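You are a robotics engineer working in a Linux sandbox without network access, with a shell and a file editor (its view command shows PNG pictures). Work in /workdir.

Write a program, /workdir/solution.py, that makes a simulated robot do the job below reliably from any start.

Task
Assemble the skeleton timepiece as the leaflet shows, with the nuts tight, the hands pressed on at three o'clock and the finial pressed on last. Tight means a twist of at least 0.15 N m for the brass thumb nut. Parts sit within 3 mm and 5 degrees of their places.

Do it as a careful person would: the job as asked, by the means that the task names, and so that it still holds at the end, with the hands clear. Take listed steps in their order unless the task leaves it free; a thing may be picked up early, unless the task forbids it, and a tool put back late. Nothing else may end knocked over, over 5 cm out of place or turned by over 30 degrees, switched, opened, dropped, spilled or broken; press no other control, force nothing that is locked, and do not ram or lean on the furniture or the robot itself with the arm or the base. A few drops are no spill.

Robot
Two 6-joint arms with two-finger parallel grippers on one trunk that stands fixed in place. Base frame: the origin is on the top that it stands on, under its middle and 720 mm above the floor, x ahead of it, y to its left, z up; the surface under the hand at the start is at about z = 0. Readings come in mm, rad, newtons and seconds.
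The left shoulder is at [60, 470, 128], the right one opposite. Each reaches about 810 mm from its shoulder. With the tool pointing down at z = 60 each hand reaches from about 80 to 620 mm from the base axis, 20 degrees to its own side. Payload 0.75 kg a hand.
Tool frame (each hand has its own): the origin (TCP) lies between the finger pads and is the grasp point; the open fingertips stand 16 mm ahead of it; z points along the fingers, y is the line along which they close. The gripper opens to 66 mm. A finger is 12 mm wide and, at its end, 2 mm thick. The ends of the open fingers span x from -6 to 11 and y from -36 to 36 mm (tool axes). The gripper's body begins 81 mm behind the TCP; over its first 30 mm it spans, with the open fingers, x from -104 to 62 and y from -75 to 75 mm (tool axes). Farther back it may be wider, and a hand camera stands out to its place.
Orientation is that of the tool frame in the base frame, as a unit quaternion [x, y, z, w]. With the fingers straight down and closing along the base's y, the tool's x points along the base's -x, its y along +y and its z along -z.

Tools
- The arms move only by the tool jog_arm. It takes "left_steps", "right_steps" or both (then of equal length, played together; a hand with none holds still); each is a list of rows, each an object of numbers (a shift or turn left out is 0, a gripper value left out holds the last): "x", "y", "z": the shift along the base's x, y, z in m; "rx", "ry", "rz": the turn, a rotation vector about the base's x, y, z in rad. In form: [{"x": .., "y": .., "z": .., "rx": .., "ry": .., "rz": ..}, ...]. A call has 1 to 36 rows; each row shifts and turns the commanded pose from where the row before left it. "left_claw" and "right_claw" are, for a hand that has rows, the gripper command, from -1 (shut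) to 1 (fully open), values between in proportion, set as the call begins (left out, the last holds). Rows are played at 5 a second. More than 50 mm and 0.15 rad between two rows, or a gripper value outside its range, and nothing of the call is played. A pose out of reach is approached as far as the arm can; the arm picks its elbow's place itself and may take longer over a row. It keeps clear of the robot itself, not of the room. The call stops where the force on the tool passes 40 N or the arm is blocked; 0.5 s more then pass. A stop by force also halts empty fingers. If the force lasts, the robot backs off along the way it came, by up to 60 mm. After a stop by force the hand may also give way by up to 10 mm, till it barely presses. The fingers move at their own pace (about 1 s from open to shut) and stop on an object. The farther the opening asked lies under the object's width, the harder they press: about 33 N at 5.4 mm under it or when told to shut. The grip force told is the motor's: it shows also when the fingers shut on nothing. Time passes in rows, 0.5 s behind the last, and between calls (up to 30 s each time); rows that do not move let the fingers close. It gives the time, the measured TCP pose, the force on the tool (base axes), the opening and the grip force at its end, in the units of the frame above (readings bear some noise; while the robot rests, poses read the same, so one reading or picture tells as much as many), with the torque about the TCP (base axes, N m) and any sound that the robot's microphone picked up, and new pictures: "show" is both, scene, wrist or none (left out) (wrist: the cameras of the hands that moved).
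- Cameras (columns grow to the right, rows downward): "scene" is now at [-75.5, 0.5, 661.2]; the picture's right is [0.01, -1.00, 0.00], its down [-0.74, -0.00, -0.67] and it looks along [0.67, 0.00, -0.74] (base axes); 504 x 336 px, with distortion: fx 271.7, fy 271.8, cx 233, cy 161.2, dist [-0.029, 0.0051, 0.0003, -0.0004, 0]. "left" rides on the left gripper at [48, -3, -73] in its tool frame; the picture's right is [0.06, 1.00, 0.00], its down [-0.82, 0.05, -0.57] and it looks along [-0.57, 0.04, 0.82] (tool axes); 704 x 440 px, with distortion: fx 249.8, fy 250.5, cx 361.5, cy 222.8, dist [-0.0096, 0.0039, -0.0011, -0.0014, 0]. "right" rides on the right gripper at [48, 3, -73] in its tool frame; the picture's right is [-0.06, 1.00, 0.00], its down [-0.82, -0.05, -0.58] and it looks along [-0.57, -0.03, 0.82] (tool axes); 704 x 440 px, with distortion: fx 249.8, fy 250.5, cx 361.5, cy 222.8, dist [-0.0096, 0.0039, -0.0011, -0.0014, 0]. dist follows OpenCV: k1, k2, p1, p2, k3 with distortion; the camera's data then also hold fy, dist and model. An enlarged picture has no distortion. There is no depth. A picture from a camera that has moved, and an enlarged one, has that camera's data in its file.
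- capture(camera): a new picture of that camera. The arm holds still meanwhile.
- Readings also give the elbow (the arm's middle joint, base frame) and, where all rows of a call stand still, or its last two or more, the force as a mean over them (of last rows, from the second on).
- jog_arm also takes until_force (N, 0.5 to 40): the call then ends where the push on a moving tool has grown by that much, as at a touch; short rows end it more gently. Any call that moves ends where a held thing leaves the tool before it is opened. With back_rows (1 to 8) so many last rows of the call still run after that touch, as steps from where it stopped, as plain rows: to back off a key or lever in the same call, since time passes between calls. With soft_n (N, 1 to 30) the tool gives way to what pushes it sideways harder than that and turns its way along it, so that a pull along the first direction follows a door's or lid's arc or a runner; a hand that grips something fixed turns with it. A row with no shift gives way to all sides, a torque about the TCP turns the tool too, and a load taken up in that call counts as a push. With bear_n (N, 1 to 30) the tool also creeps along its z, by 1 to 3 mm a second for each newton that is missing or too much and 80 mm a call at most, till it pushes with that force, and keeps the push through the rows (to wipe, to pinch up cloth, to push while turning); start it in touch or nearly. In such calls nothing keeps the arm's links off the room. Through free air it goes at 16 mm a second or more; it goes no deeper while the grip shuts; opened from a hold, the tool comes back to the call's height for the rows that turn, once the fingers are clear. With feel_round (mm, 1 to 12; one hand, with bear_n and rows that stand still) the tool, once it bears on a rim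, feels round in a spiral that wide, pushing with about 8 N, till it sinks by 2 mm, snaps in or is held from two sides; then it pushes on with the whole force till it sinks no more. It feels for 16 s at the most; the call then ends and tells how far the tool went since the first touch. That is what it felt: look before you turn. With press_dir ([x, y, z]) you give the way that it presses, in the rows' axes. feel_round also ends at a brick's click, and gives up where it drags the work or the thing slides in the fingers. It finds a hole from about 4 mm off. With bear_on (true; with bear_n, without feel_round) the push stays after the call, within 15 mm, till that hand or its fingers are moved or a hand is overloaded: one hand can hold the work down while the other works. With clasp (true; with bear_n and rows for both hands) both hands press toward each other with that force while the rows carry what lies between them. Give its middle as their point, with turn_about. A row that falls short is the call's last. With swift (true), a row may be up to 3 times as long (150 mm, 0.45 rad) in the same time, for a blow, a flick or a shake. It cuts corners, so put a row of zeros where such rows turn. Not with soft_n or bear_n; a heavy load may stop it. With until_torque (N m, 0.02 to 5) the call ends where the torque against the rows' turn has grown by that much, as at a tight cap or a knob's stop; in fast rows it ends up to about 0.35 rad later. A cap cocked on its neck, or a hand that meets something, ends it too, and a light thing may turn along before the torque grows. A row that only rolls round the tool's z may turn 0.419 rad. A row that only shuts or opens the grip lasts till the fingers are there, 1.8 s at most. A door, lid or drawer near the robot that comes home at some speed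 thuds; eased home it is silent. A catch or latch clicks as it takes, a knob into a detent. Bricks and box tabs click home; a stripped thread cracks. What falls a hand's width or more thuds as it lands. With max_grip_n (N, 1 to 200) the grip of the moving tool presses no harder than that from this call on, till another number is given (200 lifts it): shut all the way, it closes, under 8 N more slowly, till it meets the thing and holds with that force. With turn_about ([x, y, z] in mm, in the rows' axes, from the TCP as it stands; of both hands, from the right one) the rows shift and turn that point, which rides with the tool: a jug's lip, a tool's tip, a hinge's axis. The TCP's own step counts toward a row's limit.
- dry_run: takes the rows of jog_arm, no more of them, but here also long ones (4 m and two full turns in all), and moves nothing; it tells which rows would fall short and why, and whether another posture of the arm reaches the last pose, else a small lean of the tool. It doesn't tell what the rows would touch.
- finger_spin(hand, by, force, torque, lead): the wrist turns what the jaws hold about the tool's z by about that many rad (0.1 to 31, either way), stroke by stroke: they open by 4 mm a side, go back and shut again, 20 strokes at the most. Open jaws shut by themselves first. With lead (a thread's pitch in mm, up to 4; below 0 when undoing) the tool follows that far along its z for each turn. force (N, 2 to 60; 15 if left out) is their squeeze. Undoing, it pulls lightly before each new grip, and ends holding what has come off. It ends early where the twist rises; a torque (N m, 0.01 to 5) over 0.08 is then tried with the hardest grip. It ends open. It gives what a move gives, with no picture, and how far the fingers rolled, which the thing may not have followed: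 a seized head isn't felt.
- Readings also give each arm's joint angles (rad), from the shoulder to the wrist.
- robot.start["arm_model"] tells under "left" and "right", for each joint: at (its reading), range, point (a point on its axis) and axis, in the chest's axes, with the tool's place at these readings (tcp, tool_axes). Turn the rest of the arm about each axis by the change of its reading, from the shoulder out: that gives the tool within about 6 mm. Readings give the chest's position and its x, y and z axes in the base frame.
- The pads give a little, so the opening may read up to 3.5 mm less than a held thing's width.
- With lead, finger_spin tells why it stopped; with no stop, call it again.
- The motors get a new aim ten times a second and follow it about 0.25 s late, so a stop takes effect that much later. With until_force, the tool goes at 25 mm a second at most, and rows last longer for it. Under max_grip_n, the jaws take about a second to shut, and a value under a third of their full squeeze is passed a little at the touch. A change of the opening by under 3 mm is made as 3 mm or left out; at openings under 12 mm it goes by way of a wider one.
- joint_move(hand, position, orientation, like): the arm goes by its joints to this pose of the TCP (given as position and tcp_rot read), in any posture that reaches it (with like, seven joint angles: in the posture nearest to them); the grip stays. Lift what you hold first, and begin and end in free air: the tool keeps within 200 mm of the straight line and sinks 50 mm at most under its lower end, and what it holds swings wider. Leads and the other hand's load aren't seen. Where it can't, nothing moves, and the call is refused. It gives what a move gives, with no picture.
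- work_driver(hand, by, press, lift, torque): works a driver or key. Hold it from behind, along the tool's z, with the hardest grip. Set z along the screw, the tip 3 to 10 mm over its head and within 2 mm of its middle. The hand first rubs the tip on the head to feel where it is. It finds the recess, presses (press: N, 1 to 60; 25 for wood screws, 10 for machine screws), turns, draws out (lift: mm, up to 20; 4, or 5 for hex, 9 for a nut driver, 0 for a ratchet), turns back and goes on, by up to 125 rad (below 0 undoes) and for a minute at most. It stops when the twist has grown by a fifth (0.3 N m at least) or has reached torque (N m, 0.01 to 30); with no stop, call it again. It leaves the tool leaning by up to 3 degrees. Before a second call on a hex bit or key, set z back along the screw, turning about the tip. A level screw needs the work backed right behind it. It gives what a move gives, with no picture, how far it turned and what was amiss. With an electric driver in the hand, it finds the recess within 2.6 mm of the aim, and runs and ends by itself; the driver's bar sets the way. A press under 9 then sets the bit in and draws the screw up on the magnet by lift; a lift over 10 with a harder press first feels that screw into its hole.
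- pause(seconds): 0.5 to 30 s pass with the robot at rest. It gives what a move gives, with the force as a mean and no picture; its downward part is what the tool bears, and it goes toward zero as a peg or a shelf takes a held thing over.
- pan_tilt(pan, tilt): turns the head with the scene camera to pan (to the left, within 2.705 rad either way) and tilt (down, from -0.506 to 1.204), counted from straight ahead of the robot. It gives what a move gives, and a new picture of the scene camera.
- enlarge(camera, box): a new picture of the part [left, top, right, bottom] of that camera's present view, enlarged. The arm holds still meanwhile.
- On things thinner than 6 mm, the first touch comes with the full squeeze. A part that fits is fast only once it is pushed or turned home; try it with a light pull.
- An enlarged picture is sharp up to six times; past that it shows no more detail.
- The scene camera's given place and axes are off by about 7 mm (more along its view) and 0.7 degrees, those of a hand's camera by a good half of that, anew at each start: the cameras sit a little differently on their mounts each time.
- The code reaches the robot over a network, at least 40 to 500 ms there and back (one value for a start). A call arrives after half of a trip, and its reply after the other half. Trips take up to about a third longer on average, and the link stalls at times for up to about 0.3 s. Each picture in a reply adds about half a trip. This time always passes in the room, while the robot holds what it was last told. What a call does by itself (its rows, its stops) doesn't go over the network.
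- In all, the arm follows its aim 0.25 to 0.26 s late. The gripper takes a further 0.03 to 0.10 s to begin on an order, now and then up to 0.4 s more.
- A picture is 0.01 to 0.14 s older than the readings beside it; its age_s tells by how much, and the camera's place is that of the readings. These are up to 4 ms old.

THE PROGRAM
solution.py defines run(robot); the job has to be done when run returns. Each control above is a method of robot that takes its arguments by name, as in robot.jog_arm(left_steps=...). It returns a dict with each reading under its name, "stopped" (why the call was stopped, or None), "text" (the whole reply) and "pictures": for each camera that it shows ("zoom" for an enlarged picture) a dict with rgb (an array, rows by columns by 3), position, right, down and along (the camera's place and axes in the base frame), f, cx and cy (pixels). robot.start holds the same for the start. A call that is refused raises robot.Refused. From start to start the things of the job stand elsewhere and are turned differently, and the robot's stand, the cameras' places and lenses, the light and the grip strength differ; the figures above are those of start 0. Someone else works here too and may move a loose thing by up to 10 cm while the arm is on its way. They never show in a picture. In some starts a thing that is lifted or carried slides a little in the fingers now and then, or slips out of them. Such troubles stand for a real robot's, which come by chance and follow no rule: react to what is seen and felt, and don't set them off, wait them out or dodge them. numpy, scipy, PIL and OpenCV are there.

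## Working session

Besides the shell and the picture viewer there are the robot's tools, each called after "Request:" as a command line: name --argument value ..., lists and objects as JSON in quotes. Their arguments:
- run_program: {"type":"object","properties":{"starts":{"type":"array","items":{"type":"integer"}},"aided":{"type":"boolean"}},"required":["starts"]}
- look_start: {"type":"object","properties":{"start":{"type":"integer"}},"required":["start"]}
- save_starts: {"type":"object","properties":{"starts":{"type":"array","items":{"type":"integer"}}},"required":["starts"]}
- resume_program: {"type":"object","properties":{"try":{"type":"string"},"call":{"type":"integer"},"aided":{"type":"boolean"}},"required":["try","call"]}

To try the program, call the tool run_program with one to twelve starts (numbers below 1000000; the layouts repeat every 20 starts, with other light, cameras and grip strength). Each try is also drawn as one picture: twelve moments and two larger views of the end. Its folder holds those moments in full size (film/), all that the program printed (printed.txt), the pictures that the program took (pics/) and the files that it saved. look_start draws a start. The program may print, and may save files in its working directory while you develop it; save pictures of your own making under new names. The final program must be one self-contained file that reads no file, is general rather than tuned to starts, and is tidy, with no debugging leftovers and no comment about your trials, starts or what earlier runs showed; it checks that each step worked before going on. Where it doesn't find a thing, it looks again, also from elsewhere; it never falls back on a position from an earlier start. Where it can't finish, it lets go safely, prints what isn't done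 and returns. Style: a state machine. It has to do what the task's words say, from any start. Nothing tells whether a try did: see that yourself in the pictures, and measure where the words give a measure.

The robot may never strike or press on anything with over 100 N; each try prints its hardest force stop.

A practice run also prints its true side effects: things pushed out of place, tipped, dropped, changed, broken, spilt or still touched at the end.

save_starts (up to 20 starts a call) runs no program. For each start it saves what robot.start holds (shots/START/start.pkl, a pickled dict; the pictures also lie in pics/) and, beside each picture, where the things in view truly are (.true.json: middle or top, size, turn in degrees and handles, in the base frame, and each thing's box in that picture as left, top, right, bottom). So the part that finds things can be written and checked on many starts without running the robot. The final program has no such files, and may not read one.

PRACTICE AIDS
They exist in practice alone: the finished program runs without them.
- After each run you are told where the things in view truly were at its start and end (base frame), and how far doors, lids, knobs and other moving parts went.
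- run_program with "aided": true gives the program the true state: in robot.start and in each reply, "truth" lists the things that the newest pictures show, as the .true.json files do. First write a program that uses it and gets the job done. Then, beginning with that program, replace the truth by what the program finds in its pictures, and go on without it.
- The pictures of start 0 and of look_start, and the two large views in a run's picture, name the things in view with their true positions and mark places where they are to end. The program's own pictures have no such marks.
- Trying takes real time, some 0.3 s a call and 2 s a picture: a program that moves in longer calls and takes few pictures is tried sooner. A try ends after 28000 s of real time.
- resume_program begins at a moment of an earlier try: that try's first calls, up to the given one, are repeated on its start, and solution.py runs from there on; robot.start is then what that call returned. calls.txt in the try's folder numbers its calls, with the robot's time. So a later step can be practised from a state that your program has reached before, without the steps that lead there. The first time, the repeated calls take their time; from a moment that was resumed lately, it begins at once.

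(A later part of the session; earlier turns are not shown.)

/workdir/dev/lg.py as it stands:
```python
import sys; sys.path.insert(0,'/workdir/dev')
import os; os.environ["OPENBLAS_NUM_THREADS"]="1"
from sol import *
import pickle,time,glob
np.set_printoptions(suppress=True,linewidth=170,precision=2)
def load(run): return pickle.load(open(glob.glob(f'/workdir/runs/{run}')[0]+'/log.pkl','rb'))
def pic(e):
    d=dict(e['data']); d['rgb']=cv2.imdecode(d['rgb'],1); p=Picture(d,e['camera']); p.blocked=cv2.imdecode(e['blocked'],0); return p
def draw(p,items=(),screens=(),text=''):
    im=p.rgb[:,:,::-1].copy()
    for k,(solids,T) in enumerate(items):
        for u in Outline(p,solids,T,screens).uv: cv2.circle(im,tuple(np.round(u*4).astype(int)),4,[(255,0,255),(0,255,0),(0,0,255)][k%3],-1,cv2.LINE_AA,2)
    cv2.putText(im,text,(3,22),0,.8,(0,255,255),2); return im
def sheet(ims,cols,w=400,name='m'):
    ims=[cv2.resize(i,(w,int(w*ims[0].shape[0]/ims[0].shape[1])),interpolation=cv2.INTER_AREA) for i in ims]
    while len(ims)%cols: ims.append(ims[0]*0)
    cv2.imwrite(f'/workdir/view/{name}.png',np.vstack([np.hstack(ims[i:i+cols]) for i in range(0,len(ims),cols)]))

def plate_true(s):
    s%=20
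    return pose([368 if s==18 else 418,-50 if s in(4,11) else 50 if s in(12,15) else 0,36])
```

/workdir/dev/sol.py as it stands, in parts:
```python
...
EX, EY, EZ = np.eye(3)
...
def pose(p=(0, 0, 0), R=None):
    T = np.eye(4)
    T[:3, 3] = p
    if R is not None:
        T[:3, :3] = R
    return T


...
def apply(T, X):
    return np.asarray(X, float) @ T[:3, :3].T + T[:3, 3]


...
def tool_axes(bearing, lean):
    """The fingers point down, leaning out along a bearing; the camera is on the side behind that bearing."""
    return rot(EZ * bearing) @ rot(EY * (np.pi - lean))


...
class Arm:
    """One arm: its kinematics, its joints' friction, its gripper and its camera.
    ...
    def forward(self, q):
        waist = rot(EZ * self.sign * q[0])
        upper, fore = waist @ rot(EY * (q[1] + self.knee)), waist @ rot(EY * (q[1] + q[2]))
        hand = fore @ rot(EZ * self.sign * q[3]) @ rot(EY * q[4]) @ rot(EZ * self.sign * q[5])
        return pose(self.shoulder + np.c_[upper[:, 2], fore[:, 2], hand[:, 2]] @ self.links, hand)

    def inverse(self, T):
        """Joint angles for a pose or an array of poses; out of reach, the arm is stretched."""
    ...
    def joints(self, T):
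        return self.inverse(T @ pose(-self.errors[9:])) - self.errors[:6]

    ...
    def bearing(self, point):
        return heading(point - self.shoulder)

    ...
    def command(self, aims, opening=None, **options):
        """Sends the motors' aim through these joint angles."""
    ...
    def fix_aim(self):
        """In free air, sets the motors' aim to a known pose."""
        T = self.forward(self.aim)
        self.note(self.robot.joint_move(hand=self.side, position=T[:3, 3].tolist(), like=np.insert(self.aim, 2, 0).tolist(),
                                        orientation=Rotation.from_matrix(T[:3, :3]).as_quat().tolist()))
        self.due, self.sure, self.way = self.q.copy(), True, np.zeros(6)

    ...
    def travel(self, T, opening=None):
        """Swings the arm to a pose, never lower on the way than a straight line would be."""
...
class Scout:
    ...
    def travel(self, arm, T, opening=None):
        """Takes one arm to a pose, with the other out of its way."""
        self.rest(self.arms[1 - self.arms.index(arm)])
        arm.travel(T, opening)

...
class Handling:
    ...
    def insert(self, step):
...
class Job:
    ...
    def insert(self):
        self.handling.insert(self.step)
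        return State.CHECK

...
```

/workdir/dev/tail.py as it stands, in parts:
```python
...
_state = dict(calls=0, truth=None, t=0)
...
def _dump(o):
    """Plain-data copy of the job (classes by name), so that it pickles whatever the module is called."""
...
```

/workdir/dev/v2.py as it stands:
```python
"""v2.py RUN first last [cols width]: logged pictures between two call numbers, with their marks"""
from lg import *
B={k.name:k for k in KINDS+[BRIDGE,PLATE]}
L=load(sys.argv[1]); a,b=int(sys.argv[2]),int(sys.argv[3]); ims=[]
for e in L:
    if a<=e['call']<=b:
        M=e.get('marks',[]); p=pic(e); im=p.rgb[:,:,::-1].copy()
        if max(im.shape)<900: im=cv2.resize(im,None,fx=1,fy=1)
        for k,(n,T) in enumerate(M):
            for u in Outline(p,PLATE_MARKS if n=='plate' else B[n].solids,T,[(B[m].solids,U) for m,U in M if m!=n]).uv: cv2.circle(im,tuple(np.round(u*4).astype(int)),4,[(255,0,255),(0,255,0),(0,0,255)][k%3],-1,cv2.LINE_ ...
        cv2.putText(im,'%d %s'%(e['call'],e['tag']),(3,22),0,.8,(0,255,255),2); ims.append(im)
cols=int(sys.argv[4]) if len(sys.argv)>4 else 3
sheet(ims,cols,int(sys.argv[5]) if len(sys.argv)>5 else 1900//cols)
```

```bash
cd /workdir; cat runs/018_start3/snaps.txt; grep -nE '==|check|, (pick|insert|align|relay|check):' runs/018_start3/printed.txt | cut -c1-200; grep -c offset runs/018_start3/printed.txt
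```

```text
150 choose 1
164 align 1
181 choose 2
194 align 2
227 choose 3
242 align 3
265 choose 4
281 align 4
298 choose 5
310 align 5
333 choose 6
348 align 6
399 choose 7
414 align 7
451 choose 8
470 choose 8
487 align 8
502 choose 9
513 align 9
560 choose 9
590 choose 9
634 choose 9
678 choose 9
729 choose 9
776 choose 9
822 choose 9
876 choose 9
924 choose 9
1:#150 == center wheel left final cost 0.35 pitch 10 h 27.67
29:#180 check 0.85 0.81 [-0.8 -0.4  0.2] [0.1 0.2 0. ]
30:#181 == third wheel left final cost 1.37 pitch -10 h 33.50
82:#226 check 0.77 0.86 [-0.3 -0.8  1.9] [ 0.4 -0.2 -0. ]
83:#227 == fourth wheel left final cost 2.29 pitch 20 h 38.00
122:#264 check 0.83 0.87 [-1.2  0.6  1.2] [ 0.1 -0.4  0. ]
123:#265 == escape wheel left final cost 4.00 pitch -20 h 40.25
154:#297 check 0.74 0.80 [-0.3  0.   1. ] [ 0.3 -0.3 -0. ]
155:#298 == pallet anchor left final cost 5.69 pitch 30 h 40.50
191:#332 check 0.82 0.86 [ 0.1  0.5 -0.1] [-0.1  0.4 -1.2]
192:#333 == bell stem right final cost 0.86 pitch 10 h 17.00
271:#398 check 0.69 0.78 [ 0.5  0.2 -1. ] [-0.1  0.1  0. ]
272:#399 == brass pillar left final cost 1.07 pitch -10 h 17.00
331:#450 check 0.62 0.82 [-0.4 -0.3  0.3] [ 0.  -0.4  0. ]
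332:#451 == brass pillar left relay cost 0.92 pitch -10 h 17.00
341:#470 == brass pillar right final cost 0.87 pitch -10 h 17.00
369:#501 check 0.74 0.88 [-0.4 -0.2 -2.1] [-0.1  1.1 -0. ]
370:#502 == steel bell right final cost 5.24 pitch 20 h 5.00
442:steel bell, insert: the part is not seen in the fingers
109
```

```bash
cd /workdir; sed -n 370,460p runs/018_start3/printed.txt | cut -c1-150
```

```text
#502 == steel bell right final cost 5.24 pitch 20 h 5.00
#505 find 0.96 [ 484.3 -271.5   10.7] [ 0.2 -0.9  0.1] 0.30
#507 find 1.01 [ 484.5 -271.7   11. ] [ 0.2 -0.2  0.4] 0.30
#508 at 23.77 [-0.5  0.2 -1.2] [ 0.7 -1.2  3.2]
#509 at 3 [-0.3 -0.3  2.1] [ 2.3 -0.3  3.9]
#510 at 0 [-0.2 -0.3  0.4] [-0.3 -0.4  6.8]
#511 shut 50.40 52 [-0.2  0.5 -0.4] [-1.3 -1.2  7. ]
#513 held 0.97 pad [-0.2 -0.   0.3] turn [ 0.2 -0.8 -0.1] opening 50.40
#516 held 0.99 pad [-0.  -0.1  0. ] turn [ 0.1 -0.2 -0. ] opening 50.40
#516 plate 0.82 31 [ 0.1 -1.5  0. ] [ 0.1  0.  -0.4]
#516 offset [ 1.3  3.7 24. ] tilt [-0.2 -0.2  0.2] [0.4 1.9 3.3]
#518 held 1.04 pad [ 0.1  0.  -0. ] turn [ 0.1  0.4 -0. ] opening 50.40
#518 plate 0.81 28 [ 4.3  1.  -0.8] [ 0.   0.  -0.3]
#518 offset [-4.3 -0.4  7.8] tilt [-0.5  0.8 -0.3] [1.9 1.2 3.7]
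#520 held 1.01 pad [ 0. -0.  0.] turn [-0.1  0.1  0. ] opening 50.40
#520 plate 0.77 26 [ 0.  -0.4  0.2] [-0.   0.1 -0.3]
#520 offset [-0.5  1.   4. ] tilt [-0.7 -0.2 -1.2] [1.4 1.2 2.8]
#522 held 1.02 pad [-0.  0. -0.] turn [-0.   0.1  0. ] opening 50.40
#522 plate 0.80 25 [-0.  -0.3 -0.3] [ 0.   0.1 -0.3]
#522 offset [-0.8  0.6  1.5] tilt [-0.7  0.1 -1.2] [1.5 2.6 3.1]
#524 held 0.99 pad [ 0. -0. -0.] turn [-0. -0.  0.] opening 50.40
#524 plate 0.78 23 [ 0. -0.  0.] [ 0.   0.  -0.3]
#524 offset [ 1.1 -0.2  0.6] tilt [-1.1 -0.4 -1.5] [4.6 5.8 6.2]
#526 held 1.00 pad [-0.1 -0.  -0. ] turn [-0.1  0.5  0. ] opening 50.00
#526 plate 0.78 23 [ 0. -0.  0.] [ 0.   0.1 -0.3]
#526 offset [ 1.  -0.2  0.6] tilt [-1.1  0.2 -1.5] [1.2 2.4 3.4]
#528 held 1.03 pad [-0.3  0.  -0. ] turn [-0.5  2.1  0.2] opening 50.00
#528 plate 0.80 25 [-0.4  0.1 -0.2] [-0.   0.1 -0.3]
#528 offset [-2.2 -0.   1.8] tilt [-0.3  2.9 -1.2] [ 9.8 11.8 -0.3]
#530 held 1.04 pad [ 0.1  0.1 -0. ] turn [-0.4  0.6  0.1] opening 50.00
#530 plate 0.76 20 [-0. -0. -0.] [ 0.   0.1 -0.3]
#530 offset [2.7 1.  0.2] tilt [-0.5 -0.3 -0.9] [8.5 9.4 1.6]
#532 held 1.03 pad [-0.  0. -0.] turn [-0.1 -0.1  0.1] opening 50.00
#532 plate 0.78 22 [ 0.3 -4.3 -0.1] [ 0.   0.1 -0.4]
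#532 offset [1.4 4.9 4.7] tilt [-0.4 -0.6 -0.4] [ 9.4 10.8 -1.2]
#534 held 1.04 pad [ 0. -0. -0.] turn [ 0.2 -0.  -0.1] opening 50.00
#534 plate 0.79 20 [-1.4 -1.2  1.7] [ 0.   0.1 -0.3]
#534 offset [1.4 1.  1.8] tilt [-1.1 -0.3 -1.2] [ 9.6 11.4 -0.5]
#536 held 1.02 pad [-0. -0.  0.] turn [-0.  -0.1  0. ] opening 50.00
#536 plate 0.81 23 [ 1.6 -0.1 -2. ] [ 0.   0.1 -0.4]
#536 offset [-1.4  1.5  5.6] tilt [-0.7 -0.4 -1.3] [10.1 11.3 -1.3]
#538 held 1.01 pad [ 0. -0. -0.] turn [ 0.1  0.1 -0. ] opening 50.00
#538 plate 0.80 21 [ 0.7 -0.4 -0.8] [ 0.   0.2 -0.4]
#538 offset [-0.1 -0.9  3.8] tilt [-1.3 -0.6 -2.3] [ 6.3  6.7 -2.4]
#540 held 1.02 pad [-0.  0.  0.] turn [-0.1 -0.   0. ] opening 50.00
#540 plate 0.80 22 [ 2.2 -0.7 -3.2] [ 0.   0.2 -0.4]
#540 offset [-2.7  1.8  6.5] tilt [-0.7 -1.2 -2.2] [ 9.2 10.  -1.1]
#542 held 1.04 pad [ 0.1 -0.  -0.1] turn [ 0.2 -0.1 -0.1] opening 50.00
#542 plate 0.81 23 [ 2.2 -0.4 -3.3] [ 0.   0.2 -0.4]
#542 offset [-3.1  0.1  8.1] tilt [ 0.1 -1.3  0.1] [-6.9 -5.6  4.2]
#544 held 1.02 pad [ 0.  0. -0.] turn [-0.1  0.1  0. ] opening 49.70
#544 plate 0.75 31 [-1.4  1.2  2.3] [ 0.2  0.1 -0.2]
#544 offset [0.8 1.8 6. ] tilt [ 0.3 -1.8  0.1] [-8.9 -7.3 13.7]
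#546 held 1.03 pad [-0. -0.  0.] turn [ 0. -0. -0.] opening 49.70
#546 plate 0.78 23 [ 0.1 -1.  -0.3] [ 0.2  0.1 -0.3]
#546 offset [1.2 3.4 6. ] tilt [ 0.3 -0.1  0.2] [-8.6 -7.   1.2]
#548 held 1.02 pad [ 0. -0. -0.] turn [ 0.   0.1 -0. ] opening 49.70
#548 plate 0.79 24 [-0.1 -0.  -0.2] [ 0.2  0.  -0.2]
#548 offset [-0.2  1.8  6.5] tilt [0.1 1.  0.4] [-7.3 -5.7  1.3]
#550 held 1.04 pad [-0.  0. -0.] turn [ 0.1 -0.  -0. ] opening 49.70
#550 plate 0.81 24 [ 2.  -0.8 -2.5] [ 0.2  0.  -0.2]
#550 offset [-2.7  1.6  9. ] tilt [-0.1 -0.4 -0.3] [ 8.2 10.6  5.5]
#552 held 0.99 pad [ 0. -0.  0.] turn [ 0.1  0.  -0. ] opening 49.70
#552 plate 0.79 24 [ 0.1  2.  -0.1] [ 0.2  0.  -0.2]
#552 offset [-2.1  0.7  9.2] tilt [-0.2 -0.8 -0.1] [-2.3  1.1 15.7]
#554 held 1.03 pad [ 0.  0. -0.] turn [-0.1 -0.1  0. ] opening 49.70
#554 plate 0.78 23 [ 0.1 -2.1 -0.2] [ 0.2  0.1 -0.3]
#554 offset [-1.7  3.4  9.4] tilt [-0.1 -1.2 -0.1] [-8.8 -4.6 19.2]
#556 held 1.04 pad [ 0.  -0.  -0.1] turn [-0.  0.  0.] opening 49.70
#556 plate 0.81 23 [ 0.2 -0.1 -0.1] [ 0.2  0.1 -0.2]
#556 offset [-1.7  3.5  9.5] tilt [-0.  -1.2 -0.1] [-12.6  -7.3  22.2]
#558 held 0.09 pad [-6.2 -0.1 -2.4] turn [-0.1  6.5  0. ] opening 43.40
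steel bell, insert: the part is not seen in the fingers
not done: steel bell, bridge bar, brass thumb nut, brass thumb nut, brass thumb nut, clock face, hour hand, minute hand, finial
calls 925 pictures 318 robot time 1201.9 wall 1424 cpu 188
```

```bash
cd /workdir; python dev/v2.py 018_start3 513 545 4; ls view/m.png
```

```text
view/m.png
```

View /workdir/view/m.png

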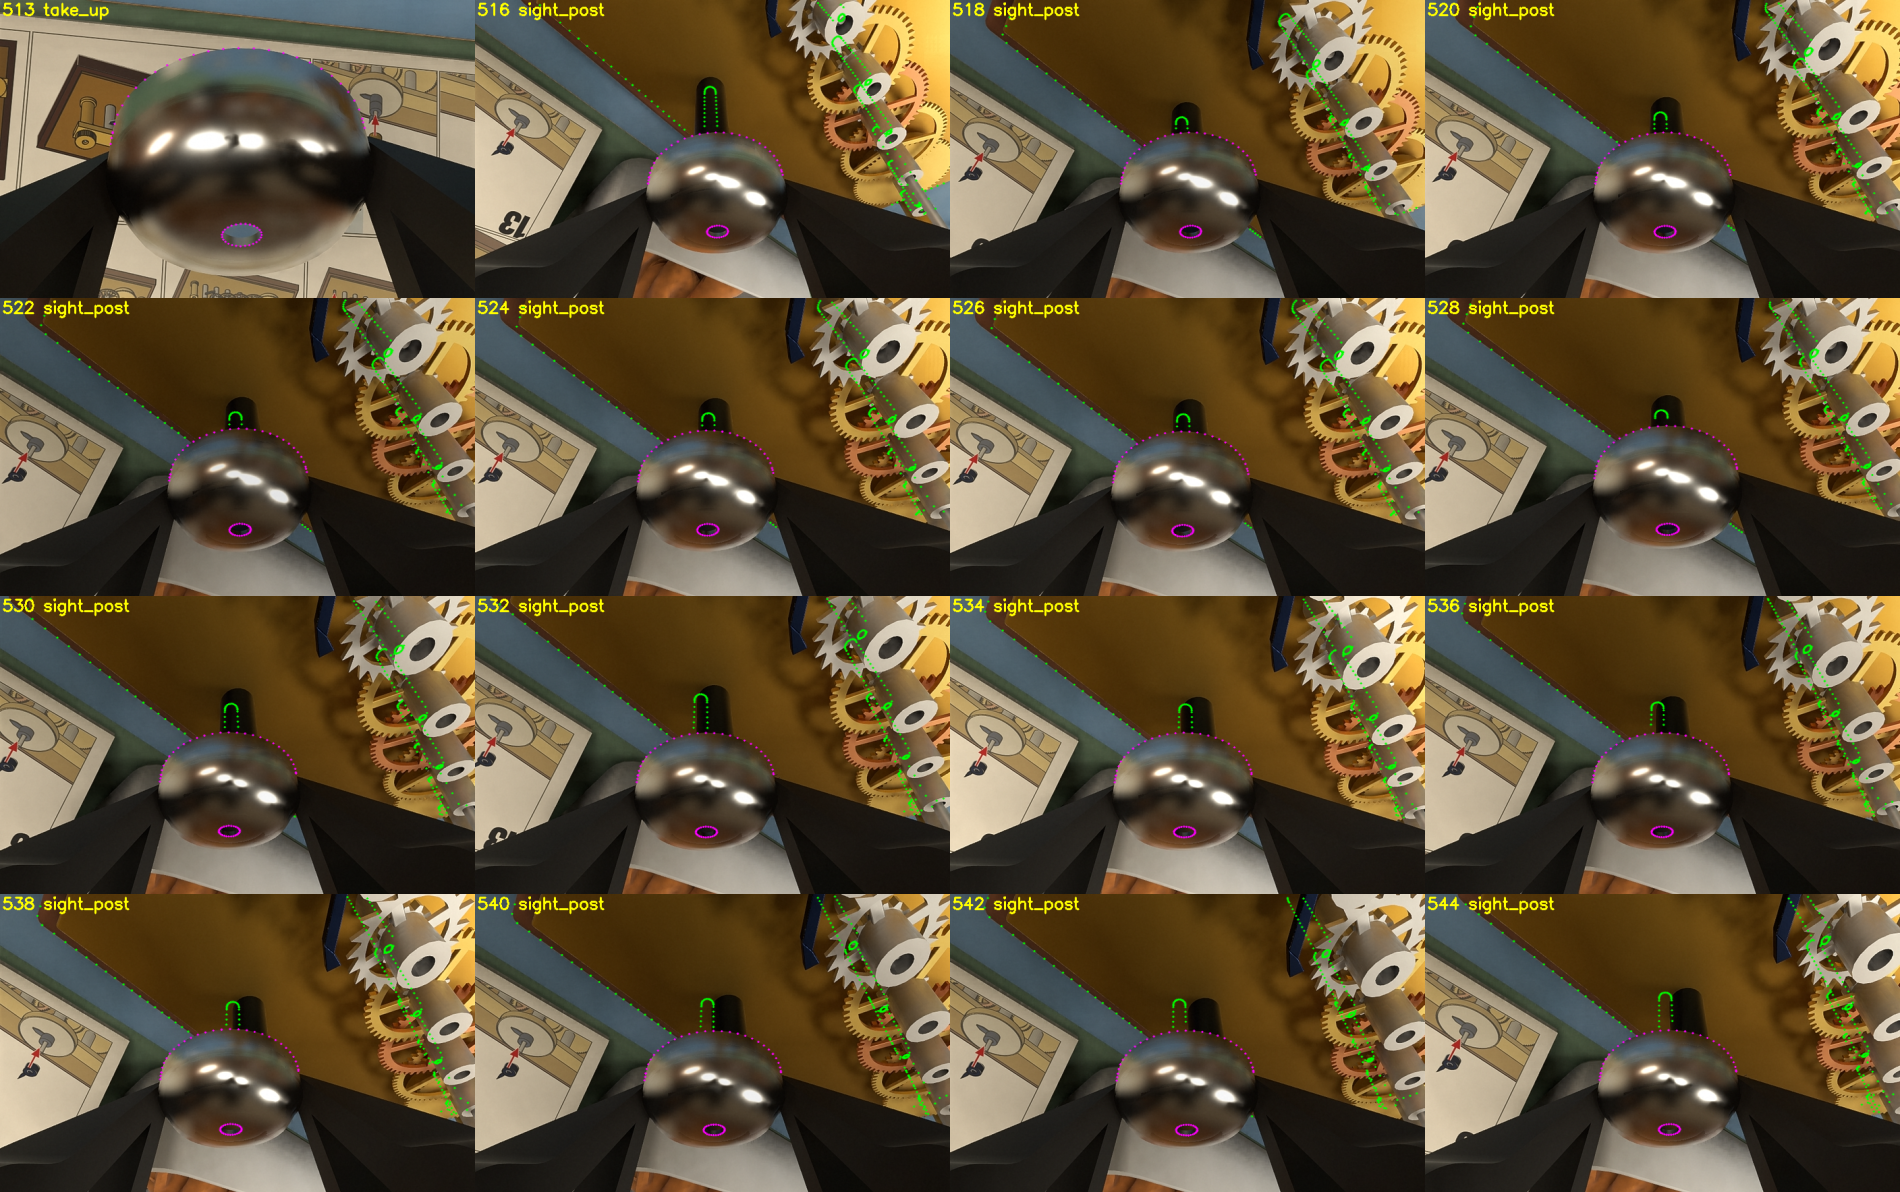

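```bash
cd /workdir; cat dev/lg.py; cat > /tmp/a.py <<'E'
import sys; sys.path.insert(0,'/workdir/dev')
from lg import *
L=load('018_start3')
for e in L:
    if e['call'] in (513,516,520):
        print(e['call'], pic(e).size, pic(e).f, e['truth'] if e['call']==520 else '')
E
python /tmp/a.py | cut -c1-2500
```

```text
import sys; sys.path.insert(0,'/workdir/dev')
import os; os.environ["OPENBLAS_NUM_THREADS"]="1"
from sol import *
import pickle,time,glob
np.set_printoptions(suppress=True,linewidth=170,precision=2)
def load(run): return pickle.load(open(glob.glob(f'/workdir/runs/{run}')[0]+'/log.pkl','rb'))
def pic(e):
    d=dict(e['data']); d['rgb']=cv2.imdecode(d['rgb'],1); p=Picture(d,e['camera']); p.blocked=cv2.imdecode(e['blocked'],0); return p
def draw(p,items=(),screens=(),text=''):
    im=p.rgb[:,:,::-1].copy()
    for k,(solids,T) in enumerate(items):
        for u in Outline(p,solids,T,screens).uv: cv2.circle(im,tuple(np.round(u*4).astype(int)),4,[(255,0,255),(0,255,0),(0,0,255)][k%3],-1,cv2.LINE_AA,2)
    cv2.putText(im,text,(3,22),0,.8,(0,255,255),2); return im
def sheet(ims,cols,w=400,name='m'):
    ims=[cv2.resize(i,(w,int(w*ims[0].shape[0]/ims[0].shape[1])),interpolation=cv2.INTER_AREA) for i in ims]
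    while len(ims)%cols: ims.append(ims[0]*0)
    cv2.imwrite(f'/workdir/view/{name}.png',np.vstack([np.hstack(ims[i:i+cols]) for i in range(0,len(ims),cols)]))

def plate_true(s):
    s%=20
    return pose([368 if s==18 else 418,-50 if s in(4,11) else 50 if s in(12,15) else 0,36])
513 [704 442] [709.8 709.8] 
516 [704 442] [376.6 376.6] 
520 [704 442] [377.4 377.4] None
```

```bash
cd /workdir; cat > /tmp/a.py <<'E'
import sys; sys.path.insert(0,'/workdir/dev')
from lg import *
L=load('013_start3')
e=[e for e in L if e['truth']][30]
print(e['truth'][:4])
E
python /tmp/a.py | cut -c1-1500; grep -n "offset" runs/018_start3/printed.txt | sed -n 40,75p | cut -c1-110
```

```text
[{'name': 'mainspring barrel', 'centre': [521.0, 343.0, 32.0], 'size': [59.0, 59.0, 44.0], 'yaw': 81.0, 'tilt': 0, 'foot_top_z': [10.0, 54.0]}, {'name': 'center wheel', 'centre': [361.0, 331.0, 32.0], 'size': [53.0, 53.0, 44.0], 'yaw': -102.0, 'tilt': 0, 'foot_top_z': [10.0, 54.0]}, {'name': 'third wheel', 'centre': [440.0, 265.0, 32.0], 'size': [45.0, 45.0, 44.0], 'yaw': -180.0, 'tilt': 0, 'foot_top_z': [10.0, 54.0]}, {'name': 'fourth wheel', 'centre': [468.0, 183.0, 32.0], 'size': [39.0, 39.0, 44.0], 'yaw': 139.0, 'tilt': 0, 'foot_top_z': [10.0, 54.0]}]
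178:#321 offset [ 1.6 -6.1 -0.4] tilt [-6.5 -1.3 -2.9] [-8.5 12.6 -2.8]
181:#323 offset [-5.   0.2  1.9] tilt [ 2.8  1.3 -2.5] [-10.6  15.2  -3.3]
184:#325 offset [-0.8  2.3  0.8] tilt [ 2.4  0.6 -0.3] [ 10.  -15.1   1.5]
187:#327 offset [-0.6  1.1 -5.9] tilt [ 0.  -0.1  0.6] [  9.8 -16.   -0.1]
190:#329 offset [ -0.1   0.6 -35.8] tilt [-1.2 -0.3  0.4] [-0.6 -1.7  2.9]
204:#351 offset [-2.2 -2.9 11.7] tilt [-1.   1.4  0.3] [16.  17.6  1.9]
207:#353 offset [ 2.2  2.2 13.3] tilt [ 0.4 -1.5 -0.5] [15.5 16.8  3.4]
210:#355 offset [ 0.6 -0.6  3.9] tilt [ 0.1 -1.3 -0.4] [14.2 16.1  2. ]
213:#357 offset [-1.3  0.9  3.4] tilt [ 0.7 -1.  -0.3] [13.5 13.7  1.6]
216:#359 offset [-0.4 -1.5  0.8] tilt [-0.4 -0.1 -0.2] [-12.2 -14.5  -5.2]
219:#361 offset [-0.1  0.5  2.1] tilt [-0.1  0.1  0.1] [-12.5 -16.   -5.2]
222:#363 offset [0.1 0.8 2.1] tilt [-0.   0.1  0. ] [-11.9 -12.4  -5.1]
225:#365 offset [ 1.7  1.  -1.9] tilt [-0.3  0.   0.3] [-2.4 -1.3  2.6]
228:#367 offset [-0.2 -0.8  1.8] tilt [-0.7  0.5  0.4] [-12.5 -13.6  -4.8]
231:#369 offset [0.4 0.1 3.2] tilt [-0.5  0.5 -0.5] [-12.  -14.3  -4.8]
234:#371 offset [-0.3  1.  -2.2] tilt [-0.   0.1  0. ] [14.6 15.8  2.5]
237:#373 offset [-1.4  0.9  3.5] tilt [ 0.6 -0.4  0.2] [12.6 14.1  1.9]
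240:#375 offset [-0.6 -1.4  3.6] tilt [-0.  -0.2 -0. ] [ 2.8  2.2 -3. ]
243:#377 offset [ 1.4 -0.7  3.9] tilt [-0.2 -1.  -0.1] [11.6 11.1  1.1]
246:#379 offset [0.2 0.7 3.7] tilt [ 0.2 -0.6 -0. ] [ 9.7 10.2  1.4]
249:#381 offset [-0.4  0.8  1.7] tilt [ 0.3 -0.5 -0.1] [11.9 12.6  2.3]
252:#383 offset [-1.3 -1.   1.4] tilt [-0.  -0.1  0. ] [ 0.  -0.3 -3.7]
255:#385 offset [ 0.5  1.  -1.5] tilt [-0.  -0.7  0.1] [7.  7.2 1.1]
258:#387 offset [ 1.  -0.2  5.5] tilt [-0.2 -0.6 -0.1] [-3.7 -3.5 -5.5]
261:#389 offset [0.2 1.1 3. ] tilt [-0.2 -0.3 -0.1] [-7.7 -8.8 -1.7]
264:#391 offset [-0.3  0.5  2. ] tilt [-0.2 -0.  -0.3] [-7.4 -8.6 -2. ]
267:#393 offset [ 0.9  0.1 -4.4] tilt [-0.7  0.  -0.1] [-6.2 -6.4 -1.6]
270:#395 offset [ -1.   -1.  -61.4] tilt [ 0.   0.3 -0.3] [2.8 4.3 3.4]
285:#417 offset [ 2.6 -0.5 22.9] tilt [ 0.7 -0.8  0.1] [ 1.5 -0.4  3.2]
288:#419 offset [ 1.3 -0.7  6.3] tilt [ 0.6 -0.3 -0.6] [ 2.4 -1.   2.3]
291:#421 offset [1.8 1.4 2.7] tilt [ 0.1 -0.2 -0.6] [ 1.7 -0.7  2.9]
294:#423 offset [1.  1.1 2.2] tilt [-0.3 -0.3 -0.1] [ 1.4 -0.8  1.1]
297:#425 offset [0.1 1.5 1.3] tilt [-0.3 -0.7 -0.1] [-3.8  4.5 -0.5]
300:#427 offset [0.9 0.4 1. ] tilt [-0.2 -0.1 -0.1] [0.7 0.8 0.8]
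303:#429 offset [ 0.2 -0.5  3.9] tilt [0.  0.1 0. ] [ 7.3 -5.6 -2.1]
306:#431 offset [ 0.5 -0.3  0.6] tilt [-0.2  1.2  0.3] [ 6.  -4.1  0.5]
```

```bash
cd /workdir; cat > /tmp/a.py <<'E'
import sys; sys.path.insert(0,'/workdir/dev')
from lg import *
np.set_printoptions(precision=1)
L=load('018_start3')
prev=None
for e in L:
    if (349<=e['call']<=393 or 416<=e['call']<=446) and e['tag']=='sight_post':
        M=dict(e['marks']); k=[n for n in M if n!='plate'][0]
        tip=apply(M['plate'],[38,-50,62.7] if e['call']<400 else [-22,118,62.7])
        if prev is not None: print(e['call'],'daim',(e['aim']-prev['aim'])*1e3,'dq',(e['q']-prev['q'])*1e3,'lag',(e['aim']-e['q'])*1e3,'tip',tip-[456,-50,98.7] if e['call']<400 else tip-[396,118,98.7])
        else: print(e['q'])
        prev=e
E
python /tmp/a.py | sed 's/  */ /g'
```

```text
[ 0.8 0.8 0.7 -0.1 1.6 0.1]
353 daim [ 0. -19.9 52. 0. -61.6 19.6] dq [ 0.3 -33.5 64.3 0.2 -77.2 12.4] lag [ -0.8 -50.1 15.8 -0.5 -13.6 2. ] tip [ 5.8 -1. 0.6]
355 daim [ 0. 0. 31.2 0. -15.1 -9.9] dq [ -0.4 -6.1 41.6 -3.3 -24.4 -2.4] lag [ -0.3 -44. 5.4 2.7 -4.4 -5.5] tip [ 6.3 -0.9 0.5]
357 daim [ 0. 0. 6.5 10.1 -4.6 -3.9] dq [ 0.4 -0.7 3. 10. -1.5 -1.8] lag [ -0.7 -43.3 8.9 2.8 -7.4 -7.6] tip [ 6.2 -0.7 0.4]
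359 daim [ 0. 56.8 -67.8 -12.4 46.5 -2.2] dq [ 0.1 25.9 -42.8 -10.4 41. -2.2] lag [ -0.8 -12.4 -16.1 0.8 -2. -7.6] tip [ 6.3 -0.7 0.6]
361 daim [ 0. 3. -7.6 9.9 0. 0. ] dq [ -0.1 10.1 -23.1 5.3 11.3 -2.8] lag [ -0.7 -19.5 -0.6 5.4 -13.3 -4.8] tip [ 6.3 -0.6 0.6]
363 daim [ 0. 0. -1.5 0. 2.6 -3.8] dq [-0. 0.5 -1.2 0.1 0.2 -0.2] lag [ -0.7 -19.9 -0.8 5.3 -10.9 -8.3] tip [ 6.4 -0.6 0.7]
365 daim [ 0. 12.5 0. -7.6 1.2 0. ] dq [ 0.2 5.9 3.3 -4.8 -8.4 -5.1] lag [ -0.9 -13.3 -4.1 2.5 -1.3 -3.2] tip [ 6.2 -0.7 0.4]
367 daim [ 0. 0. -29.7 0. 27.1 0. ] dq [ 0.1 2.2 -19.7 0.7 28.6 -0.1] lag [ -1. -15.5 -14.1 1.8 -2.8 -3.2] tip [ 6.2 -0.7 0.9]
369 daim [ 0.6 0. -4.3 0. 0. 18.6] dq [-0.1 2. -7. 0.2 -0.6 14.7] lag [ -0.3 -17.5 -11.4 1.6 -2.3 0.7] tip [ 6.4 -0.6 0.8]
371 daim [ 0. -50.9 90.6 7.9 -65.9 -15.5] dq [ -0.1 -21.9 60.4 4.8 -50.4 -9. ] lag [ -0.1 -46.5 18.8 4.7 -17.7 -5.7] tip [ 6.4 -0.8 0.4]
373 daim [ 0. -17.7 4. 0. 0. -3.1] dq [ -0.5 -24.3 26.8 5.5 -16.9 -3.4] lag [ 0.4 -39.9 -4.1 -0.9 -0.8 -5.4] tip [ 6.1 -0.9 0.6]
375 daim [ 0. 0. 0. -12.8 -0.7 11.2] dq [-0.1 0.4 -1.6 -9.6 5.4 3.9] lag [ 0.4 -40.3 -2.4 -4. -7. 2. ] tip [ 6.2 -0.8 0.6]
377 daim [ 1.1 0. 6.2 0. -11.6 1.4] dq [ 0.1 -0.8 2.7 -4.3 -11.6 0. ] lag [ 1.5 -39.4 1.1 0.2 -7. 3.4] tip [ 6.4 -0.5 0.3]
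379 daim [ 0. 0. 6.6 13.2 -3.6 1.1] dq [ 0.6 -2.4 5.4 7.6 -4.8 0.7] lag [ 0.9 -37.1 2.3 5.7 -5.8 3.8] tip [ 6.1 -0.6 0.2]
381 daim [ 0. 0. 6.7 0. -3. -12.5] dq [-0. -1. 7.6 1.3 -5.2 -0. ] lag [ 0.9 -36.1 1.3 4.4 -3.6 -8.7] tip [ 6.2 -0.6 0.4]
383 daim [ 0. -2.2 2.1 -9.2 0. -0.7] dq [ 0.1 0.5 -1.1 -3. 8.7 -1.4] lag [ 0.7 -38.7 4.6 -1.8 -12.3 -8. ] tip [ 6.3 -0.5 0.4]
385 daim [ 0. 0. 23.6 0. -28.8 0. ] dq [ -0.3 -2.5 15.3 -0. -24.1 -1.2] lag [ 1. -36.2 12.9 -1.8 -17. -6.8] tip [ 6.2 -1. 0.6]
387 daim [ 0. 0. -48. -1.5 35.2 12.6] dq [ 0.6 1.1 -25.3 -5.8 25. 4. ] lag [ 0.4 -37.3 -9.8 2.6 -6.9 1.8] tip [ 6.1 -0.7 0.5]
389 daim [ 0. 30. 0. 10.5 1.8 0. ] dq [-0.3 6.6 -4.4 7. 2. -0. ] lag [ 0.8 -13.9 -5.4 6.1 -7.1 1.8] tip [ 6.2 -0.9 0.6]
391 daim [ 0. 1.4 0. -8.4 3.7 2.7] dq [ 0.2 2.7 -2.2 -0.7 3.3 2.7] lag [ 0.6 -15.2 -3.2 -1.6 -6.6 1.8] tip [ 6.4 -0.6 0.6]
393 daim [ 0. 12.8 -0.7 -2. 0. -10. ] dq [ 0.3 10. 2.2 -5.8 -4.1 -1.2] lag [ 0.3 -12.3 -6.1 2.3 -2.5 -7. ] tip [ 6.2 -0.7 0.5]
417 daim [ -84.9 -346. 513.7 179.6 -77. 1966.4] dq [ -89.4 -358.5 525.5 180. -83.2 1963.2] lag [ 4.8 0.1 -18. 1.8 3.7 -3.7] tip [ 1.5 1.9 -1.8]
419 daim [ 1.9 0. 50.7 0. -54.9 -17. ] dq [ 3. 5.5 45.9 0.1 -53.9 -18.7] lag [ 3.7 -5.4 -13.2 1.7 2.7 -2. ] tip [ 1.5 1.5 -1.5]
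421 daim [ 4.5 0. 8.5 -17.7 -7.2 18.9] dq [ 2.8 -0.1 11.6 -13.2 -10.6 4.8] lag [ 5.4 -5.3 -16.4 -2.8 6.2 12. ] tip [ 1.3 1.4 -1.8]
423 daim [2.7 1.3 0. 0. 0. 7.8] dq [ 3.8 1. -0.7 -6.3 0.7 13.1] lag [ 4.3 -5. -15.6 3.5 5.5 6.7] tip [ 1.7 1.3 -1.7]
425 daim [ 1.3 0.7 0. 0. -1. 1.9] dq [0.2 1.8 0. 0.3 3.6 0.7] lag [ 5.4 -6.1 -15.7 3.1 0.9 7.8] tip [ 1.8 1.3 -1.8]
427 daim [ 0.8 0. 0. 0. -5.3 0. ] dq [ 0.8 0.6 -0.2 -0.5 -7.5 0.6] lag [ 5.3 -6.6 -15.5 3.6 3.1 7.2] tip [ 2.1 1.1 -1.6]
429 daim [ 0. -28.6 1.9 0. 0. 2.7] dq [ 0.3 -6.8 1.7 5. -0.6 -0.1] lag [ 5.1 -28.5 -15.3 -1.4 3.7 10. ] tip [ 1.9 1.3 -1.5]
431 daim [ 0. 0. 31.5 -3.7 -37.9 1.6] dq [ 1.1 -12.2 31. -3.7 -38. 1.5] lag [ 4. -16.3 -14.8 -1.4 3.8 10.1] tip [ 2.1 1.5 -1.4]
433 daim [ 0. 0. -49. -2.9 45.4 2.8] dq [ 0.7 -0.1 -36.6 -4.5 42.6 2.4] lag [ 3.3 -16.2 -27.2 0.3 6.7 10.6] tip [ 2. 1.2 -1.6]
435 daim [ 0. 40.2 0. -1.5 2.8 2.5] dq [ 0.4 20.3 -1.3 -1.8 0.6 7.3] lag [ 2.8 3.7 -26. 0.5 8.9 5.8] tip [ 2.1 1. -1.4]
437 daim [ 0. 0. 0. 0. 2.3 -13.4] dq [ 1.1 3.1 1. -3.2 6.9 -4.5] lag [ 1.7 0.6 -27. 3.7 4.3 -3.2] tip [ 1.7 1.1 -1.4]
439 daim [ 0. 0. -7.6 0. 5.3 0. ] dq [ 0.2 0.3 -1.9 -0.4 2.1 -0.5] lag [ 1.6 0.3 -32.6 4.2 7.5 -2.6] tip [ 1.6 1.3 -1.5]
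441 daim [ 0. 0. -5. 0. 2.4 0. ] dq [ 0.1 0.8 -3.3 0.2 2.2 -0.3] lag [ 1.5 -0.6 -34.3 4. 7.7 -2.3] tip [ 1.6 1.3 -1.4]
443 daim [ 0. 0. -6.1 0. 4.8 0. ] dq [ 0.4 0.9 -12.6 0.1 9.6 0.1] lag [ 1.1 -1.4 -27.8 3.9 2.9 -2.4] tip [ 1.6 1.2 -1.3]
445 daim [ 0. 0. 48.1 0. -41.4 -1.2] dq [ 0.2 1.4 38.1 1.8 -43. -5.3] lag [ 0.9 -2.8 -17.9 2. 4.4 1.7] tip [ 1.9 1. -1.2]
```

```bash
cd /workdir; cat dev/build.py; cat > dev/e_ik.py <<'E'
def _experiment(robot):
    arm = Arm(robot, "right"); out = []
    p = np.array([456., -50, 160]); b = arm.bearing(p)
    for lean in np.arange(0, 0.6, 0.01):
        T = pose(p, tool_axes(b, lean))
        if arm.joints(T)[2] - arm.knee > 0.5: break
    print(lean, arm.joints(T), arm.knee)
    arm.travel(T); arm.fix_aim()
    def rec(tag):
        r = _state['last']
        out.append(dict(tag=tag, aim=arm.aim.copy(), q=arm.q.copy(), F=arm.force, M=arm.torque, t=r['t'], j=r['right_joint angles']))
    rec('start')
    U = np.array([np.cos(b), np.sin(b), 0]); V = np.array([-U[1], U[0], 0])
    def shift(d, zeros=1):
        a = arm.inverse(pose(d) @ arm.forward(arm.aim)); arm.command([a] * (1 + zeros))
    for d in (-6, 6, -3, 3):
        shift(U * d); rec('big %d' % d)
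        for k in range(3): shift(U * 0, 1); rec('zero')
    for d in (-6, 6):
        shift(U * d, 8); rec('long %d' % d)
        shift(U * 0, 1); rec('zero')
    for d in (-6, 6, -3, 3):
        arm.aim = arm.inverse(pose(U * d) @ arm.forward(arm.aim)); arm.fix_aim(); rec('jm %d' % d)
        shift(U * 0, 1); rec('zero')
    for name, D in ('U', U), ('V', V), ('Z', EZ * 3):
        for s in [-0.4] * 9 + [0.4] * 9:
            shift(D * s, 1); rec('%s %.1f' % (name, s))
    for s in [-0.4] * 7 + [0.4] * 7:
        arm.aim = arm.inverse(pose(U * s) @ arm.forward(arm.aim)); arm.fix_aim(); rec('jmU %.1f' % s)
    _pk.dump((out, _dump(arm)), open('ik.pkl', 'wb'))
E
python dev/build.py dev dev/e_ik.py
```

```text
"""build.py            -> dev/sol.py only
build.py dev [exp.py] -> solution.py with dev tail (and an experiment)
build.py final        -> clean solution.py"""
import glob,sys
src=''.join(open(f).read() for f in sorted(glob.glob('/workdir/src/*.py')))
open('/workdir/dev/sol.py','w').write(src)
if len(sys.argv)>1:
    if sys.argv[1]=='dev': src+=open('/workdir/dev/tail.py').read()+''.join(open(f).read() for f in sys.argv[2:])
    else: src=''.join(l for l in src.splitlines(True) if not l.rstrip().endswith('#dev'))
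    open('/workdir/solution.py','w').write(src)
```

Request:
run_program --starts '[3]' --aided true

```text
start 3: the program ran to its end; ended at 108 s after 99 calls; force stops 0; side effects: none; picture: runs/019_start3/film.png
truly, at the start (base frame, mm): mainspring barrel middle [521.0, 343.0, 32.0], turned 81.0 degrees; center wheel middle [361.0, 331.0, 32.0], turned -102.0 degrees; third wheel middle [440.0, 265.0, 32.0], turned -180.0 degrees; fourth wheel middle [468.0, 183.0, 32.0], turned 139.0 degrees; escape wheel middle [234.0, 163.0, 32.0], turned -163.0 degrees; pallet anchor middle [346.0, 191.0, 32.0], turned 37.0 degrees; brass pillar middle [306.0, 335.0, 33.0], turned -90.0 degrees; brass pillar middle [211.0, 112.0, 33.0], turned 12.0 degrees; bridge bar middle [281.0, 0.0, 24.0], turned -90.0 degrees; clock face middle [412.0, -378.0, 18.0], turned 155.0 degrees; bell stem middle [448.0, -209.0, 35.0], turned 77.0 degrees; steel bell middle [481.0, -270.0, 20.0], turned -90.0 degrees; brass thumb nut middle [326.0, -190.0, 17.0], turned -90.0 degrees; brass thumb nut middle [326.0, -260.0, 17.0], turned -90.0 degrees; brass thumb nut middle [316.0, -330.0, 17.0], turned -90.0 degrees; short hour pointer middle [366.0, -209.0, 15.0], turned 63.0 degrees
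truly, at the end (base frame, mm): mainspring barrel middle [521.0, 343.0, 32.0], turned 81.0 degrees; center wheel middle [361.0, 331.0, 32.0], turned -102.0 degrees; third wheel middle [440.0, 265.0, 32.0], turned -180.0 degrees; fourth wheel middle [468.0, 183.0, 32.0], turned 139.0 degrees; escape wheel middle [234.0, 163.0, 32.0], turned -163.0 degrees; pallet anchor middle [346.0, 191.0, 32.0], turned 37.0 degrees; brass pillar middle [306.0, 335.0, 33.0], turned -90.0 degrees; bridge bar middle [281.0, 0.0, 24.0], turned -90.0 degrees; bell stem middle [448.0, -209.0, 35.0], turned 77.0 degrees; steel bell middle [481.0, -270.0, 20.0], turned -90.0 degrees; brass thumb nut middle [326.0, -190.0, 17.0], turned -90.0 degrees; brass thumb nut middle [326.0, -260.0, 17.0], turned -90.0 degrees; short hour pointer middle [366.0, -209.0, 15.0], turned 63.0 degrees; brass finial middle [486.0, -321.0, 17.0], turned 110.0 degrees; timepiece back plate middle [418.0, 0.0, 68.0], turned -90.0 degrees; clock job board middle [366.0, 0.0, 12.0], turned -90.0 degrees
0.19 [ 0.81  0.72  0.71 -0.    1.52 -0.  ] 0.19591236854665972
calls 99 pictures 0 robot time 107.5 wall 71 cpu 1
```

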